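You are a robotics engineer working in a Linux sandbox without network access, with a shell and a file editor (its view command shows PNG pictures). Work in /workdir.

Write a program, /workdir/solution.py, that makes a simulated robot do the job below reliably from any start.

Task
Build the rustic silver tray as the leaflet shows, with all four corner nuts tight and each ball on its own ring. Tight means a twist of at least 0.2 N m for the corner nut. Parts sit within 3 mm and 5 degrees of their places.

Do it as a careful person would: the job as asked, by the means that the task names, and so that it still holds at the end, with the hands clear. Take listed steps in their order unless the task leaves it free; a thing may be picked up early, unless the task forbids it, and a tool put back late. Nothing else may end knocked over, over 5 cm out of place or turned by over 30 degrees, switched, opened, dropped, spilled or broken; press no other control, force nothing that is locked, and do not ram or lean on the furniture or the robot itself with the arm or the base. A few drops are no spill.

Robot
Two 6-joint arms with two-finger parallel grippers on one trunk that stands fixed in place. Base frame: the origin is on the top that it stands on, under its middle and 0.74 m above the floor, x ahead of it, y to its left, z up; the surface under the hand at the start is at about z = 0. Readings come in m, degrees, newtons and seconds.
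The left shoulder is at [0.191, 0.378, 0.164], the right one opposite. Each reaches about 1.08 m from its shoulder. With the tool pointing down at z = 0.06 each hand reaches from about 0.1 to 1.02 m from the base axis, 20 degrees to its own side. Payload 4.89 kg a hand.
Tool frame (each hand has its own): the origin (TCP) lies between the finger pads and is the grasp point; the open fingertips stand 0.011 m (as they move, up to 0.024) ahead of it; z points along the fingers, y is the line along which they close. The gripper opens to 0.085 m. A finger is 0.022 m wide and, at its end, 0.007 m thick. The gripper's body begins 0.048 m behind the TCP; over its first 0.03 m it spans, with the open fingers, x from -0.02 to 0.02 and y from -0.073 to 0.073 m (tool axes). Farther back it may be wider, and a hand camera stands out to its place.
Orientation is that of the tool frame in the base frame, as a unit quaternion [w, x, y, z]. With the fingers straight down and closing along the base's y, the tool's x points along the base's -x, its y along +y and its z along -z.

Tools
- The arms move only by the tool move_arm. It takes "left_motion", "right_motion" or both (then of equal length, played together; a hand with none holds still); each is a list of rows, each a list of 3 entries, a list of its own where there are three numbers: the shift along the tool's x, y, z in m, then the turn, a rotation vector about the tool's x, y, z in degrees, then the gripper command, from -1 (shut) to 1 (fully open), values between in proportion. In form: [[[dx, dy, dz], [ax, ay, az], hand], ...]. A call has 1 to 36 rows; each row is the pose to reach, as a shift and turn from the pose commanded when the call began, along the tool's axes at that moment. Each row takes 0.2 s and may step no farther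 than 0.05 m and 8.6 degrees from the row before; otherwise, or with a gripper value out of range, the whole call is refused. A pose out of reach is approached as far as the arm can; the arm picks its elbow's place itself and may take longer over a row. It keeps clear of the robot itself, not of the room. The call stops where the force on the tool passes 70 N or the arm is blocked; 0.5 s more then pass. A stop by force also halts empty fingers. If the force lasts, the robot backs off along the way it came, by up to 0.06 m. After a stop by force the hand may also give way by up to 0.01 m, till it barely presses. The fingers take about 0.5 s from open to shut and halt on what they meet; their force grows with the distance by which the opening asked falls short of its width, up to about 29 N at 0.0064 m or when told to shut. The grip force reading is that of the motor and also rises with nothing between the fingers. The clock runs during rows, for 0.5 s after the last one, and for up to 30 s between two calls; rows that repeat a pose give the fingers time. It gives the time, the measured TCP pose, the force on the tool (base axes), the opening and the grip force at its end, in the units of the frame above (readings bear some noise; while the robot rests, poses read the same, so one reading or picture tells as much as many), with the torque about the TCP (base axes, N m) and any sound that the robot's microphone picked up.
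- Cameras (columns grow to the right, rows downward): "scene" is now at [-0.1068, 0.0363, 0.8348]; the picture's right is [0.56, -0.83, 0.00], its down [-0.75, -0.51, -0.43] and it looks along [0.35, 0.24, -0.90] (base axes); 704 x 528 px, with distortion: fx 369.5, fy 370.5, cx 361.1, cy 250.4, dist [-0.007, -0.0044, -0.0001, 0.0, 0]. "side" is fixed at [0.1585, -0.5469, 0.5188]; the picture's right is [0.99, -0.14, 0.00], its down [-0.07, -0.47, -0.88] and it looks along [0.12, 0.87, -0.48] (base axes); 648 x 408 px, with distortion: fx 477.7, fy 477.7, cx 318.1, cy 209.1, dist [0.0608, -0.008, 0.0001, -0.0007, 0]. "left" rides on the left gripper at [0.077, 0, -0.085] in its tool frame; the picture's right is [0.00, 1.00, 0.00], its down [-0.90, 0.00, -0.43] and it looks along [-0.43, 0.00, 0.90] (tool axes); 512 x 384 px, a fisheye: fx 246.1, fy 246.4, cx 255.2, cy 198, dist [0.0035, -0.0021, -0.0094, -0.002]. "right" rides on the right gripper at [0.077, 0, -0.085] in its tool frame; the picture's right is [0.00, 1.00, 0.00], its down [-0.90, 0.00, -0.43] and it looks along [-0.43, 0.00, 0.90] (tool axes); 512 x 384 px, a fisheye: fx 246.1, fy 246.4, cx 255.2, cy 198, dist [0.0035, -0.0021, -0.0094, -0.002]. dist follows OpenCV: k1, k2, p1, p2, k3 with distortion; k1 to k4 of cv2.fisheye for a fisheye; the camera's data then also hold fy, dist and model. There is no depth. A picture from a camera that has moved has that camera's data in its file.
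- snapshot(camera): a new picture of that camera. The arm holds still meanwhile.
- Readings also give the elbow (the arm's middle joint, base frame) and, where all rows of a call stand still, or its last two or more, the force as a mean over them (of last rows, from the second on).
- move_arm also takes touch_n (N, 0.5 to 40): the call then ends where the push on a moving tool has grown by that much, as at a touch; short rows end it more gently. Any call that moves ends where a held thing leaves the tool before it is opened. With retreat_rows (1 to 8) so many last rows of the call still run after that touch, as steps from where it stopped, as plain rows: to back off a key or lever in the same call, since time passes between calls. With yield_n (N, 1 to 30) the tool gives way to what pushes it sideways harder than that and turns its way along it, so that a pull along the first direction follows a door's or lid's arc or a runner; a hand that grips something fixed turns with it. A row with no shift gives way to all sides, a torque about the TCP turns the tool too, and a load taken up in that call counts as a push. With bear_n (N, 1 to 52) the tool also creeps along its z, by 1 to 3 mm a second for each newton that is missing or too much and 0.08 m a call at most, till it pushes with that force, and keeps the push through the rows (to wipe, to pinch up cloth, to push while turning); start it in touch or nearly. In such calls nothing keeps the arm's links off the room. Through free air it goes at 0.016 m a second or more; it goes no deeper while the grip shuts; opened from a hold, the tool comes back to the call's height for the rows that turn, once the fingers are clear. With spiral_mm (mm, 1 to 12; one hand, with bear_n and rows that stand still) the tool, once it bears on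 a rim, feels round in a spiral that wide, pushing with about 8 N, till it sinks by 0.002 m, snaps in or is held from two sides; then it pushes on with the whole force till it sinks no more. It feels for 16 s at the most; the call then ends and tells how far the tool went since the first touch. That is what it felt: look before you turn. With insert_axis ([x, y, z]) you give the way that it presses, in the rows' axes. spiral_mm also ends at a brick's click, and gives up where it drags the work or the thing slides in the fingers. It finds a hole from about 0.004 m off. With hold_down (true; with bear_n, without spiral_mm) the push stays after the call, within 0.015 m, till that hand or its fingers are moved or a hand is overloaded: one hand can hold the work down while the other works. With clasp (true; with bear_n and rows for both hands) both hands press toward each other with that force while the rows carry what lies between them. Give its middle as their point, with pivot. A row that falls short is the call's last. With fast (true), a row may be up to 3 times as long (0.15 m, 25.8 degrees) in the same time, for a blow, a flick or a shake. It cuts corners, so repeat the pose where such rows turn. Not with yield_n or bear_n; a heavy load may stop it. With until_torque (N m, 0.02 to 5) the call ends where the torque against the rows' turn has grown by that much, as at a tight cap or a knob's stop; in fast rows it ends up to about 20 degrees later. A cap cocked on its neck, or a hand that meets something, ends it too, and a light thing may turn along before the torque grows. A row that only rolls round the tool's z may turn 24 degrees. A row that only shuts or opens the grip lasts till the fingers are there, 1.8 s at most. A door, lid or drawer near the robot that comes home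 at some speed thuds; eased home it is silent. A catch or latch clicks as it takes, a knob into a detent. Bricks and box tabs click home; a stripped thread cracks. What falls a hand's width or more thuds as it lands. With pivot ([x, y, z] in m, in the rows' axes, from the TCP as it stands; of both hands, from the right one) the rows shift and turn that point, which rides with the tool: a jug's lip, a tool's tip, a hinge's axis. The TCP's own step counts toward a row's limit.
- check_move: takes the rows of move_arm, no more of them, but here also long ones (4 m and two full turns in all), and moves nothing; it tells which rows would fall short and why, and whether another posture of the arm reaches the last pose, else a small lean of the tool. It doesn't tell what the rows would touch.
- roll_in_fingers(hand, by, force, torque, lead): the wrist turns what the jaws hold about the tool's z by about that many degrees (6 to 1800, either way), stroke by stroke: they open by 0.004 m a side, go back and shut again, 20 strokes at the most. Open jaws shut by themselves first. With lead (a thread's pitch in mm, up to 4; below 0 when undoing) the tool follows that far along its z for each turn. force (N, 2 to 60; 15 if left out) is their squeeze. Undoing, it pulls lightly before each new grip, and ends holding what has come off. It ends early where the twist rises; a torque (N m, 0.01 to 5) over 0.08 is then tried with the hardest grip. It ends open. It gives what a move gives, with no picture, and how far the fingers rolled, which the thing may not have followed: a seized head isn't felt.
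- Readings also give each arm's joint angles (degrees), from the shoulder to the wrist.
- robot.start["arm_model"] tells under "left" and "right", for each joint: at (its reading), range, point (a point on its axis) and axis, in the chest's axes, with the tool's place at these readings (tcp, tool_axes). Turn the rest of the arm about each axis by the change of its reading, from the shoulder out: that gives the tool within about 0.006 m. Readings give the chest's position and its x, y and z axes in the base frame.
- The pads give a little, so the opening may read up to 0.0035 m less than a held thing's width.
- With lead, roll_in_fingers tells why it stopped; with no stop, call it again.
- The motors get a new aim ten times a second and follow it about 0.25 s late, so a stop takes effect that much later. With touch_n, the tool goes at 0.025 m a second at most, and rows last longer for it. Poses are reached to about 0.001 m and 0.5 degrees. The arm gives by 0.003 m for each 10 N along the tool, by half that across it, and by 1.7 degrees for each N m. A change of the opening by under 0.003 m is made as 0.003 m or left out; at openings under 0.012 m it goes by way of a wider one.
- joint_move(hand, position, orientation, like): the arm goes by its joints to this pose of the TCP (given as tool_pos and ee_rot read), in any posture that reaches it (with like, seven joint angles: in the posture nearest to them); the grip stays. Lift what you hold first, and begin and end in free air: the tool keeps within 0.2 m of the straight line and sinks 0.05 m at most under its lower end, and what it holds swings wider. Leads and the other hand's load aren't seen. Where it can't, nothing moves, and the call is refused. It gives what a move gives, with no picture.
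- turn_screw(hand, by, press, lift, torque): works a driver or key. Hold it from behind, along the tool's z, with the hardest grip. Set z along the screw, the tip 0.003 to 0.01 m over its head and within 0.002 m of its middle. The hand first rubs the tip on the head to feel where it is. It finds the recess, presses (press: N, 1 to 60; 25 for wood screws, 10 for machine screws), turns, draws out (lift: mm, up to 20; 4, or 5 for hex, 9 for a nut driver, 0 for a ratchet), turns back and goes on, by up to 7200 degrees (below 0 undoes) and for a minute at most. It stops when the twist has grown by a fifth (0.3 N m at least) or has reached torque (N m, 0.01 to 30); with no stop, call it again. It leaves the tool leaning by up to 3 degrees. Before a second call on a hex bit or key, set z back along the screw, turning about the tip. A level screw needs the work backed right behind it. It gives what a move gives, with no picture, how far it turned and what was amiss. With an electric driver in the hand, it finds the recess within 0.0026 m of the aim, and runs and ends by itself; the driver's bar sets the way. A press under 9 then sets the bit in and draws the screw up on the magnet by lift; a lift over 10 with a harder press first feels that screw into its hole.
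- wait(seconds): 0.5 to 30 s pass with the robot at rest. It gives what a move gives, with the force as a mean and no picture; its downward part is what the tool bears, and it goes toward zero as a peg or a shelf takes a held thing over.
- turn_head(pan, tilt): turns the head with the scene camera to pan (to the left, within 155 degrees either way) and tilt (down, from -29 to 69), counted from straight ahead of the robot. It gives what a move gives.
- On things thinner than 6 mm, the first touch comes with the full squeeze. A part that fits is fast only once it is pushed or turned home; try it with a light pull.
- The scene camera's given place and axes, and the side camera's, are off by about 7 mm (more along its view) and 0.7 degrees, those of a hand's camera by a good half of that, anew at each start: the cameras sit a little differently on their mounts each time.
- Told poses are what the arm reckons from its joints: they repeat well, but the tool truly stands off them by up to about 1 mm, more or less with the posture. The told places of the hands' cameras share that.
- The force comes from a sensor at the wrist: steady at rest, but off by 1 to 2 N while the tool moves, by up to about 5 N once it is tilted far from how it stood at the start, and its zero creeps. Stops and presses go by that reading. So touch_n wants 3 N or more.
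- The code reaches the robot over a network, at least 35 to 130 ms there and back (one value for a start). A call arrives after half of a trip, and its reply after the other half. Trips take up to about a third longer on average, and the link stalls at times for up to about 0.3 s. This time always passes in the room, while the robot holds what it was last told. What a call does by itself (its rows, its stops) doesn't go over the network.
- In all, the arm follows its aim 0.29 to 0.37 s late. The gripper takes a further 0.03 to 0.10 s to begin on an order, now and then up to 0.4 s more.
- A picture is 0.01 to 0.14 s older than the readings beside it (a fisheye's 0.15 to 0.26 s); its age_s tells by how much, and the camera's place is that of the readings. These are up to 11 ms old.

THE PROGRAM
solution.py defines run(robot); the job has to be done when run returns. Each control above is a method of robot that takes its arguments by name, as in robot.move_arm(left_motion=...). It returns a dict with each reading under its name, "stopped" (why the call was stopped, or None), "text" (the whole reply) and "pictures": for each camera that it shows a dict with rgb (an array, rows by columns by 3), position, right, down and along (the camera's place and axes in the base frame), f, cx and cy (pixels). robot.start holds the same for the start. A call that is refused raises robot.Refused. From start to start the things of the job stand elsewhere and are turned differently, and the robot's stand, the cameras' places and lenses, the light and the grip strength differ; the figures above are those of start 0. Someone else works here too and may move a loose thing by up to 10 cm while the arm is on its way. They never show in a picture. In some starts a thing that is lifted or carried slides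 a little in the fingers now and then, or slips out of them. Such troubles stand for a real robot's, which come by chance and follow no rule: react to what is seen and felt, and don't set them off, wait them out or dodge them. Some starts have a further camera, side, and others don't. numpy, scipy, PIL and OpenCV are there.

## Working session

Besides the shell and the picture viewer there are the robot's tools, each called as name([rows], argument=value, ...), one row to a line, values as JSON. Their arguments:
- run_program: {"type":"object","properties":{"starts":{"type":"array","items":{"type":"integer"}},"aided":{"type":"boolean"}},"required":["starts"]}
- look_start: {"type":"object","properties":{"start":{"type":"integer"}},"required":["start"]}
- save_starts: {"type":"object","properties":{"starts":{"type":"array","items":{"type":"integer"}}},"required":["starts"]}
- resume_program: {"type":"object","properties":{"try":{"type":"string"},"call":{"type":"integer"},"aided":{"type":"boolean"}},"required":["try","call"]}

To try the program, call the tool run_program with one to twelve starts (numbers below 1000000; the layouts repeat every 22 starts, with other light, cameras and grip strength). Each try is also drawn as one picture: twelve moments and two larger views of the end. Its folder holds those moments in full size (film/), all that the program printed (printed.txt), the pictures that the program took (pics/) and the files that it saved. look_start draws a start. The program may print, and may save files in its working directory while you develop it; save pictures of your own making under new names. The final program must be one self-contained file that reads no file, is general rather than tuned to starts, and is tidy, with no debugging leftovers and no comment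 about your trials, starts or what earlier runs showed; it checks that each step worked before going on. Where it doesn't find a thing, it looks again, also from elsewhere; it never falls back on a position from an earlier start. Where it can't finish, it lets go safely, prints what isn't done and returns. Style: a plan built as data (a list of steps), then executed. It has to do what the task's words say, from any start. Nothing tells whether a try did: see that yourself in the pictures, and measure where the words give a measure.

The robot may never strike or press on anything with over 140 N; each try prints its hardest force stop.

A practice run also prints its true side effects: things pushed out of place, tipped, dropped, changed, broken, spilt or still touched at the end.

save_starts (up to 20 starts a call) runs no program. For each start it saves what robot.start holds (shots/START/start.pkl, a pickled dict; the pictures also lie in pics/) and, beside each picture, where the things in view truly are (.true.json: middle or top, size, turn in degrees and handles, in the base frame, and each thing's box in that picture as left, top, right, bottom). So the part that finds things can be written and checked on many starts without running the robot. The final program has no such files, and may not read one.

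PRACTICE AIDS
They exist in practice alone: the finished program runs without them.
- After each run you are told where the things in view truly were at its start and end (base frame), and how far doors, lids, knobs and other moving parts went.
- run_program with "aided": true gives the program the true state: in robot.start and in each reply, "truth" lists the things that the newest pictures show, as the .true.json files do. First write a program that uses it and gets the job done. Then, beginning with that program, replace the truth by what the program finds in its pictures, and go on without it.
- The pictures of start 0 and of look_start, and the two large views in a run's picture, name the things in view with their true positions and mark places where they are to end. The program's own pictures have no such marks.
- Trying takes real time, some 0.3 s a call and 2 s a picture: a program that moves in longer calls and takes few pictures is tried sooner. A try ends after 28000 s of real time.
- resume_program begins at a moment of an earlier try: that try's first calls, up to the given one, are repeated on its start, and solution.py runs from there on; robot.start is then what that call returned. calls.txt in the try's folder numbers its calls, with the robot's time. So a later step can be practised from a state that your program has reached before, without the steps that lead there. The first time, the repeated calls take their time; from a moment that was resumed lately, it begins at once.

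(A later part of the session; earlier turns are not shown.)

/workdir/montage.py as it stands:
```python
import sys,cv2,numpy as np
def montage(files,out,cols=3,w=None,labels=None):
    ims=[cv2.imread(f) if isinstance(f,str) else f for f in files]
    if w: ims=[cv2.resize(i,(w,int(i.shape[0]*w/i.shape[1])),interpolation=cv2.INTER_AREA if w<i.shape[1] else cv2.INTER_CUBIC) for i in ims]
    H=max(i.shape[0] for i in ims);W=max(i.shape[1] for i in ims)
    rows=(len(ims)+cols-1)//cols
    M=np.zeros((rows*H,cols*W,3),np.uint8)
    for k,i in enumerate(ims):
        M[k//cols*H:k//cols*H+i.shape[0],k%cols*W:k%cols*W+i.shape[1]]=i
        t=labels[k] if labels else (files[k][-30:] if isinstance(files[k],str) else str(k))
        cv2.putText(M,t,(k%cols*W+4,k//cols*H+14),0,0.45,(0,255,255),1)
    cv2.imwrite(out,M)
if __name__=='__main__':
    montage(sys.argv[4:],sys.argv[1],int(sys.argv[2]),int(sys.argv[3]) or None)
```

View /workdir/v/m1.png

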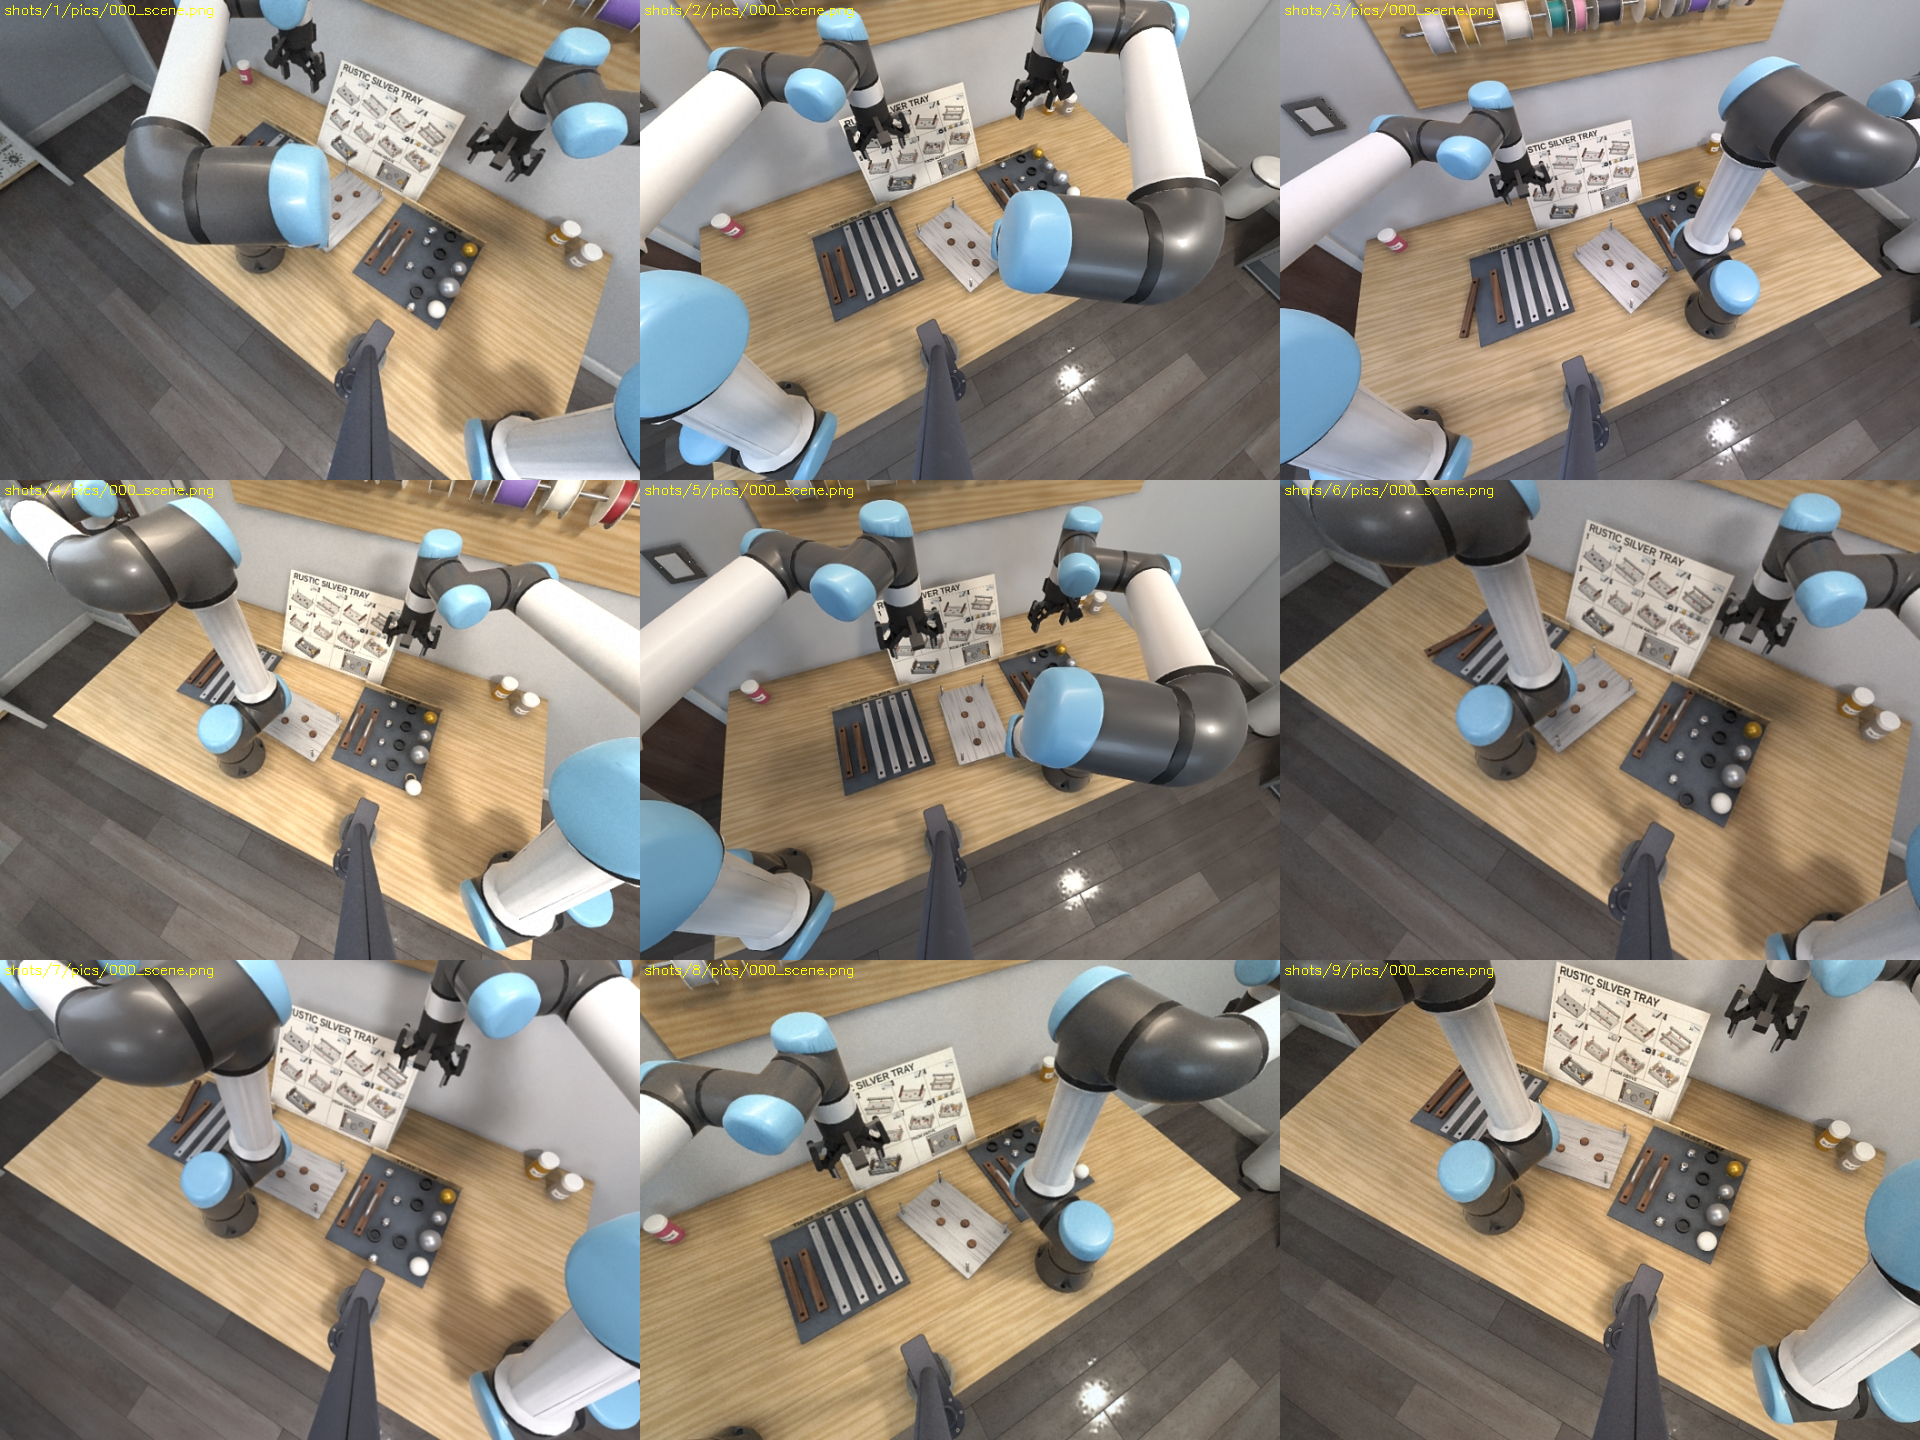

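View /workdir/v/m2.png

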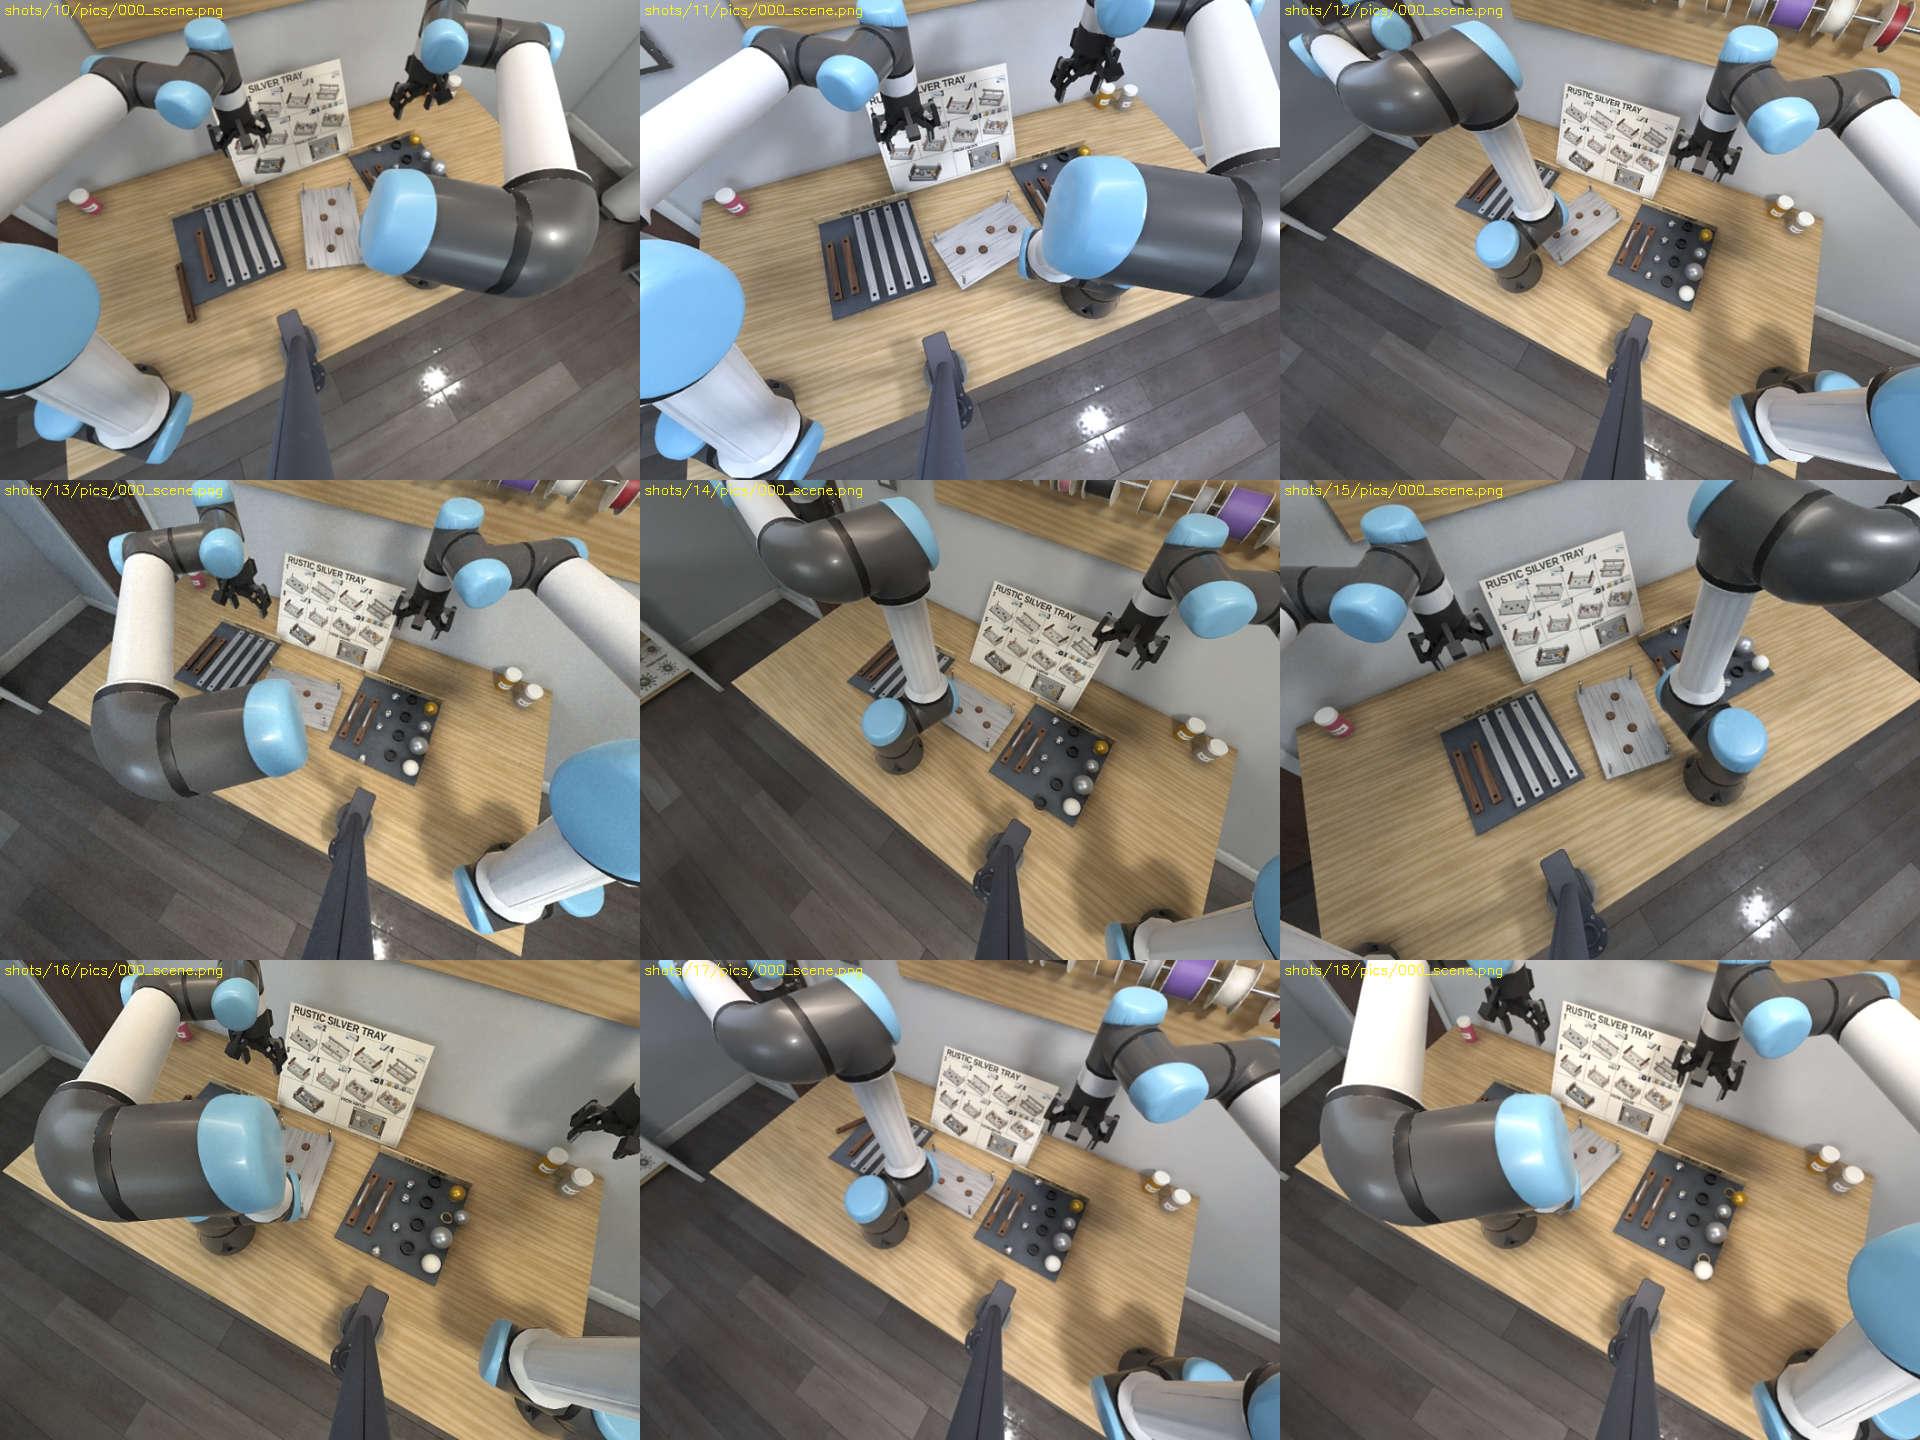

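```bash
cd /workdir; cat > dev.py <<'E'
import numpy as np, cv2, pickle, json
from scipy.spatial.transform import Rotation as Rot
def rays(p,uv):
    uv=np.asarray(uv,float).reshape(-1,1,2)
    K=np.array([[p['f'],0,p['cx']],[0,p.get('fy',p['f']),p['cy']],[0,0,1.]])
    d=np.array(p.get('dist',[0]*5),float)
    n=(cv2.fisheye.undistortPoints(uv,K,d) if p.get('model')=='fisheye' else cv2.undistortPoints(uv,K,d)).reshape(-1,2)
    R=np.array([p['right'],p['down'],p['along']],float)
    v=np.c_[n,np.ones(len(n))]@R
    return v/np.linalg.norm(v,axis=1,keepdims=True)
def onplane(p,uv,z):
    v=rays(p,uv);o=np.array(p['position'])
    return o+v*((z-o[2])/v[:,2])[:,None]
def tri(obs):
    A=np.zeros((3,3));b=np.zeros(3)
    for p,uv in obs:
        v=rays(p,uv)[0];M=np.eye(3)-np.outer(v,v);A+=M;b+=M@np.array(p['position'])
    return np.linalg.solve(A,b)
def project(p,P):
    P=np.asarray(P,float);sh=P.shape[:-1];P=P.reshape(-1,3)
    R=np.array([p['right'],p['down'],p['along']],float)
    c=(P-np.array(p['position']))@R.T
    d=np.array(p['dist'],float)
    if p['model']=='fisheye':
        r=np.hypot(c[:,0],c[:,1])+1e-12;t=np.arctan2(r,c[:,2]);t2=t*t
        s=t*(1+t2*(d[0]+t2*(d[1]+t2*(d[2]+t2*d[3]))))/r
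        x,y=c[:,0]*s,c[:,1]*s
    else:
        a,b=c[:,0]/c[:,2],c[:,1]/c[:,2];r2=a*a+b*b
        s=1+r2*(d[0]+r2*(d[1]+r2*d[4]))
        x=a*s+2*d[2]*a*b+d[3]*(r2+2*a*a);y=b*s+d[2]*(r2+2*b*b)+2*d[3]*a*b
    return np.stack([p['f']*x+p['cx'],p['fy']*y+p['cy']],-1).reshape(sh+(2,))
def loadpic(f):
    p=json.load(open(f[:-4]+'.json'));p['rgb']=cv2.imread(f)[...,::-1].copy();return p
def ortho(p,x0,x1,y0,y1,z,res):
    X,Y=np.meshgrid(np.arange(x1,x0,-res),np.arange(y1,y0,-res),indexing='ij')
    uv=project(p,np.stack([X,Y,np.full_like(X,z)],-1)).astype(np.float32)
    return cv2.remap(p['rgb'],uv[...,0],uv[...,1],cv2.INTER_CUBIC)
def quat2R(q): return Rot.from_quat([q[1],q[2],q[3],q[0]]).as_matrix()
DOWN=np.diag([-1.,1,-1])
def down(yaw=0,pitch=0): return Rot.from_euler('z',yaw,degrees=True).as_matrix()@Rot.from_euler('y',-pitch,degrees=True).as_matrix()@DOWN
class Bot:
    def __init__(s,robot): s.r=robot;s.last=robot.start;s.g={'left':1,'right':1}
    def pose(s,h): return np.array(s.last[h+'_tool_pos']),quat2R(s.last[h+'_ee_rot'])
    def go(s,h,p,R=None,g=None,step=0.04,astep=8,**kw):
        p0,R0=s.pose(h)
        if R is None:R=R0
        if g is not None:s.g[h]=g
        d=R0.T@(np.array(p)-p0);rv=Rot.from_matrix(R0.T@R).as_rotvec(degrees=True)
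        n=int(max(1,np.ceil(np.linalg.norm(d)/step),np.ceil(np.linalg.norm(rv)/astep)))
        rows=[[list(d*k/n),list(rv*k/n),s.g[h]] for k in range(1,n+1)]
        s.last=s.r.move_arm(**{h+'_motion':rows},**kw)
        return s.last
E
python3 - <<'E'
from dev import *
d=pickle.load(open('shots/0/start.pkl','rb'));P=d['pictures']
print(onplane(P['scene'],[(340,132),(466,200)],0))
print(tri([(P['scene'],(368,19)),(P['side'],(467,77))]))
print(tri([(P['right'],(291,352)),(P['side'],(562,131))]))
print(tri([(P['scene'],(466,200)),(P['side'],(447,275))]))
E
```

```text
[[0.49955549 0.52530184 0.        ]
 [0.49790651 0.11002361 0.        ]]
[0.66368417 0.53820273 0.24937229]
[0.64628582 0.1256717  0.26558042]
[0.48558909 0.10863537 0.0123259 ]
```

```bash
cd /workdir; cat > solution.py <<'E'
import sys; sys.path.insert(0,'/workdir')
from dev import *
def run(robot):
    b=Bot(robot)
    print([x for x in dir(robot) if not x.startswith('_')])
    r=b.go('right',[0.40,0.1,0.30]); print(r['text']); print({k:(v if k not in('text','pictures') else None) for k,v in r.items()}); print(list(r['pictures']))
    R=down(0,30)
    b.go('right',[0.40,0.2,0.30],R)
    for (x,z) in [(0.55,0.25),(0.505,0.17),(0.455,0.09)]:
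        for y in (0.19,0.32,0.45):
            r=b.go('right',[x,y,z],R)
            print(r['right_tool_pos'],r['stopped'])
            s=robot.snapshot(camera='right')
    print(s.keys(), s.get('text'))
    b.go('right',[0.33,0.33,0.18],down())
    robot.snapshot(camera='right')
    b.go('right',[0.36,0.33,0.12],down(0,-20))
    robot.snapshot(camera='right')
    b.go('right',[0.33,0.05,0.15],down())
    robot.snapshot(camera='right')
    b.go('right',[0.33,0.03,0.07],down())
    robot.snapshot(camera='right')
    b.go('right',[0.36,-0.06,0.12],down())
    robot.snapshot(camera='right')
    b.go('left',[0.36,0.65,0.12],down())
    robot.snapshot(camera='left')
E
```

```text
(no output)
```

run_program(starts=[0], aided=true)

```text
start 0: the program ran to its end; ended at 29 s after 32 calls; force stops 0; side effects: none; picture: runs/002_start0/film.png
truly, at the start (base frame, m): plank floor middle [0.296, 0.332, 0.035], turned -89.0 degrees; long slat middle [0.318, 0.53, 0.014], turned 0.0 degrees; long slat middle [0.318, 0.576, 0.014], turned 0.0 degrees; long slat middle [0.318, 0.622, 0.014], turned 0.0 degrees; long slat middle [0.318, 0.668, 0.014], turned 0.0 degrees; short slat middle [0.303, 0.714, 0.014], turned 0.0 degrees; short slat middle [0.353, 0.778, 0.014], turned 174.0 degrees; tray handle middle [0.303, 0.132, 0.03], turned 0.0 degrees; tray handle middle [0.303, 0.082, 0.03], turned 0.0 degrees; ball ring middle [0.177, -0.024, 0.016], turned 119.0 degrees; white plastered ball middle [0.208, -0.093, 0.033], turned -90.0 degrees; ball ring middle [0.299, -0.029, 0.016], turned -90.0 degrees; large silver ball middle [0.281, -0.093, 0.039], turned -90.0 degrees; ball ring middle [0.372, -0.029, 0.016], turned -90.0 degrees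; small silver ball middle [0.354, -0.093, 0.029], turned -90.0 degrees; ball ring middle [0.445, -0.029, 0.016], turned -90.0 degrees
truly, at the end (base frame, m): plank floor middle [0.296, 0.332, 0.035], turned -89.0 degrees; long slat middle [0.318, 0.53, 0.014], turned 0.0 degrees; long slat middle [0.318, 0.576, 0.014], turned 0.0 degrees; long slat middle [0.318, 0.622, 0.014], turned 0.0 degrees; long slat middle [0.318, 0.668, 0.014], turned 0.0 degrees; short slat middle [0.303, 0.714, 0.014], turned 0.0 degrees; short slat middle [0.353, 0.778, 0.014], turned 174.0 degrees; tray handle middle [0.303, 0.132, 0.03], turned 0.0 degrees; tray handle middle [0.303, 0.082, 0.03], turned 0.0 degrees; ball ring middle [0.177, -0.024, 0.016], turned 119.0 degrees; white plastered ball middle [0.208, -0.093, 0.033], turned -90.0 degrees; ball ring middle [0.299, -0.029, 0.016], turned -90.0 degrees; large silver ball middle [0.281, -0.093, 0.039], turned -90.0 degrees; ball ring middle [0.372, -0.029, 0.016], turned -90.0 degrees; small silver ball middle [0.354, -0.093, 0.029], turned -90.0 degrees; ball ring middle [0.445, -0.029, 0.016], turned -90.0 degrees
.0, 0.071]}, {'name': 'long slat', 'centre': [0.318, 0.53, 0.014], 'size': [0.28, 0.022, 0.012], 'yaw': 0.0, 'tilt': 0, 'foot_top_z': [0.008, 0.02]}, {'name': 'long slat', 'centre': [0.318, 0.576, 0.014], 'size': [0.28, 0.022, 0.012], 'yaw': 0.0, 'tilt': 0, 'foot_top_z': [0.008, 0.02]}, {'name': 'long slat', 'centre': [0.318, 0.622, 0.014], 'size': [0.28, 0.022, 0.012], 'yaw': 0.0, 'tilt': 0, 'foot_top_z': [0.008, 0.02]}, {'name': 'long slat', 'centre': [0.318, 0.668, 0.014], 'size': [0.28, 0.022, 0.012], 'yaw': 0.0, 'tilt': 0, 'foot_top_z': [0.008, 0.02]}, {'name': 'short slat', 'centre': [0.303, 0.714, 0.014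], 'size': [0.18, 0.022, 0.012], 'yaw': 0.0, 'tilt': 0, 'foot_top_z': [0.008, 0.02]}, {'name': 'short slat', 'centre': [0.353, 0.778, 0.014], 'size': [0.18, 0.022, 0.012], 'yaw': 174.0, 'tilt': 0, 'foot_top_z': [0.008, 0.02]}, {'name': 'tray handle', 'centre': [0.303, 0.132, 0.03], 'size': [0.18, 0.022, 0.044], 'yaw': 0.0, 'tilt': 0, 'foot_top_z': [0.008, 0.052]}, {'name': 'tray handle', 'centre': [0.303, 0.082, 0.03], 'size': [0.18, 0.022, 0.044], 'yaw': 0.0, 'tilt': 0, 'foot_top_z': [0.008, 0.052]}, {'name': 'ball ring', 'centre': [0.177, -0.024, 0.016], 'size': [0.038, 0.038, 0.015], 'yaw': 119.0, 'tilt': 0, 'foot_top_z': [0.008, 0.023]}, {'name': 'white plastered ball', 'centre': [0.208, -0.093, 0.033], 'size': [0.046, 0.046, 0.046], 'yaw': -90.0, 'tilt': 0, 'foot_top_z': [0.01, 0.056]}, {'name': 'ball ring', 'centre': [0.299, -0.029, 0.016], 'size': [0.038, 0.038, 0.015], 'yaw': -90.0, 'tilt': 0, 'foot_top_z': [0.008, 0.023]}, {'name': 'large silver ball', 'centre': [0.281, -0.093, 0.039], 'size': [0.056, 0.056, 0.056], 'yaw': -90.0, 'tilt': 0, 'foot_top_z': [0.011, 0.067]}, {'name': 'ball ring', 'centre': [0.372, -0.029, 0.016], 'size': [0.038, 0.038, 0.015], 'yaw': -90.0, 'tilt': 0, 'foot_top_z': [0.008, 0.023]}, {'name': 'small silver ball', 'centre': [0.354, -0.093, 0.029], 'size': [0.04, 0.04, 0.04], 'yaw': -90.0, 'tilt': 0, 'foot_top_z': [0.009, 0.049]}, {'name': 'ball ring', 'centre': [0.445, -0.029, 0.016], 'size': [0.038, 0.038, 0.015], 'yaw': -90.0, 'tilt': 0, 'foot_top_z': [0.008, 0.023]}], 'pictures': None}
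[]
[0.5514, 0.1912, 0.2508] None
[0.5495, 0.3197, 0.25] None
[0.5498, 0.378, 0.2498] None
[0.5038, 0.19, 0.1703] None
[0.5056, 0.3207, 0.1689] None
[0.5056, 0.4206, 0.1697] None
[0.4549, 0.1903, 0.09] None
[0.4551, 0.3199, 0.0892] None
[0.4549, 0.4093, 0.0903] None
dict_keys(['stopped', 'text', 'taken', 'truth', 'pictures']) taken
```

```bash
cd /workdir; ls runs/002_start0 runs/002_start0/pics; head -c 2500 runs/002_start0/printed.txt; head -5 runs/002_start0/calls.txt
```

```text
runs/002_start0:
calls.txt
film
film.png
pics
printed.txt
solution.py

runs/002_start0/pics:
000_left.json
000_left.png
000_right.json
000_right.png
000_scene.json
000_scene.png
000_side.json
000_side.png
004_right.json
004_right.png
007_right.json
007_right.png
009_right.json
009_right.png
011_right.json
011_right.png
013_right.json
013_right.png
016_right.json
016_right.png
018_right.json
018_right.png
020_right.json
020_right.png
023_right.json
023_right.png
025_right.json
025_right.png
027_right.json
027_right.png
030_right.json
030_right.png
032_right.json
032_right.png
034_right.json
034_right.png
037_left.json
037_left.png
['Refused', 'start']
clock: 1.1
left_tool_pos: [0.3507, 0.8897, 0.3089]
left_ee_rot: [0.0, 0.0, 1.0, 0.0]
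left_wrist_force: [0.0, -0.1, -0.2]
left_moment: [0.02, 0.01, 0.0]
left_finger_gap: 0.0853
left_gripper_force: 0.1
left_joint angles: [-72.3, 6.1, 0.0, 89.0, 95.2, 90.0, -72.3]
left_elbow: [0.0812, 0.461, 0.5868]
right_tool_pos: [0.3995, 0.0995, 0.3002]
right_ee_rot: [0.002, 0.001, 1.0, 0.0]
right_wrist_force: [-0.1, 0.0, 0.1]
right_moment: [-0.01, 0.0, 0.01]
right_finger_gap: 0.0853
right_gripper_force: 0.1
right_joint angles: [44.4, 15.7, 0.0, 78.9, 94.7, 90.1, 44.5]
right_elbow: [0.1369, -0.335, 0.5729]
right joints allow a turn about the tool's z of: [130.0, -220.0]
chest position: [0.0001, -0.0001, 0.1639]
chest axes: [[1.0, 0.0, 0.0], [0.0, 1.0, 0.0], [0.0, 0.0, 1.0]]
head pan, tilt: [34.3, 64.8]
{'stopped': None, 'text': None, 'clock': 1.1, 'left_tool_pos': [0.3507, 0.8897, 0.3089], 'left_ee_rot': [0.0, 0.0, 1.0, 0.0], 'left_wrist_force': [0.0, -0.1, -0.2], 'left_moment': [0.02, 0.01, 0.0], 'left_finger_gap': 0.0853, 'left_gripper_force': 0.1, 'left_joint angles': [-72.3, 6.1, 0.0, 89.0, 95.2, 90.0, -72.3], 'left_elbow': [0.0812, 0.461, 0.5868], 'right_tool_pos': [0.3995, 0.0995, 0.3002], 'right_ee_rot': [0.002, 0.001, 1.0, 0.0], 'right_wrist_force': [-0.1, 0.0, 0.1], 'right_moment': [-0.01, 0.0, 0.01], 'right_finger_gap': 0.0853, 'right_gripper_force': 0.1, 'right_joint angles': [44.4, 15.7, 0.0, 78.9, 94.7, 90.1, 44.5], 'right_elbow': [0.1369, -0.335, 0.5729], "right joints allow a turn about the tool's z of": [130.0, -220.0], 'chest position': [0.0001, -0.0001, 0.1639], 'chest axes': [[1.0, 0.0, 0.0], [0.0, 1.0, 0.0], [0.0, 0.0, 1.0]], 'head pan, tilt': [34.3, 64.8], 'truth': [{'name': 'plank floor', 'centre': [0.296, 0.332, 0.035], 'size': [0.28, 0.18, 0.07], 'yaw': -89.0, 'tilt': 0, 'foot_top_z': [0.0, 0.071]}, {'name': 'long slat', 'centre': [0.318, 0.53, 0.014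], 'size': [0.28, 0.022, 0.012], 'yaw': 0.0, 'tilt': 0, 'foot_top_z': [0.008, 0.02]}, {'name': 'long slat', 'centre': [0.318, 0.576, 0.014], 'size': [0.28, 0.022, 0.012], 'yaw': 0.0, 'tilt': 0, 'foot_top_z': [0.008, 0.02]}, {'name': 'long slat', 'centre': [0.318, 0.622, 0.014], 'size': [0.28, 0.022, 0.012], 'yaw': 0.0, 'tilt': 0, 'foot_top_z': [0.008, 0.02]}, {'name': 'long slat', 'centre': [0.318, 0.668, 0.014], 'size': [0.28, 0.022, 0.012], 'yaw': 0.0, 'tilt': 0, 'foot_top_z': [0.008, 0.02]}, {'name': 'short slat', 'centre': [0.303, 0.714, 0.014], 'size': [0.18, 0.022, 0.012], 'yaw1 1.1 s move_arm
2 2.6 s move_arm
3 4.1 s move_arm
4 4.2 s snapshot
5 5.8 s move_arm
```

```bash
cd /workdir; python3 - <<'E'
from dev import *
from montage import montage
import glob
fs=sorted(glob.glob('runs/002_start0/pics/0*_right.png'))[1:]
montage([cv2.imread(f)[::-1,::-1] for f in fs[:9]],'v/m1.png',3,660)
montage([cv2.imread(f)[::-1,::-1] for f in fs[9:]+['runs/002_start0/pics/037_left.png']],'v/m2.png',3,660)
E
```

```text
(no output)
```

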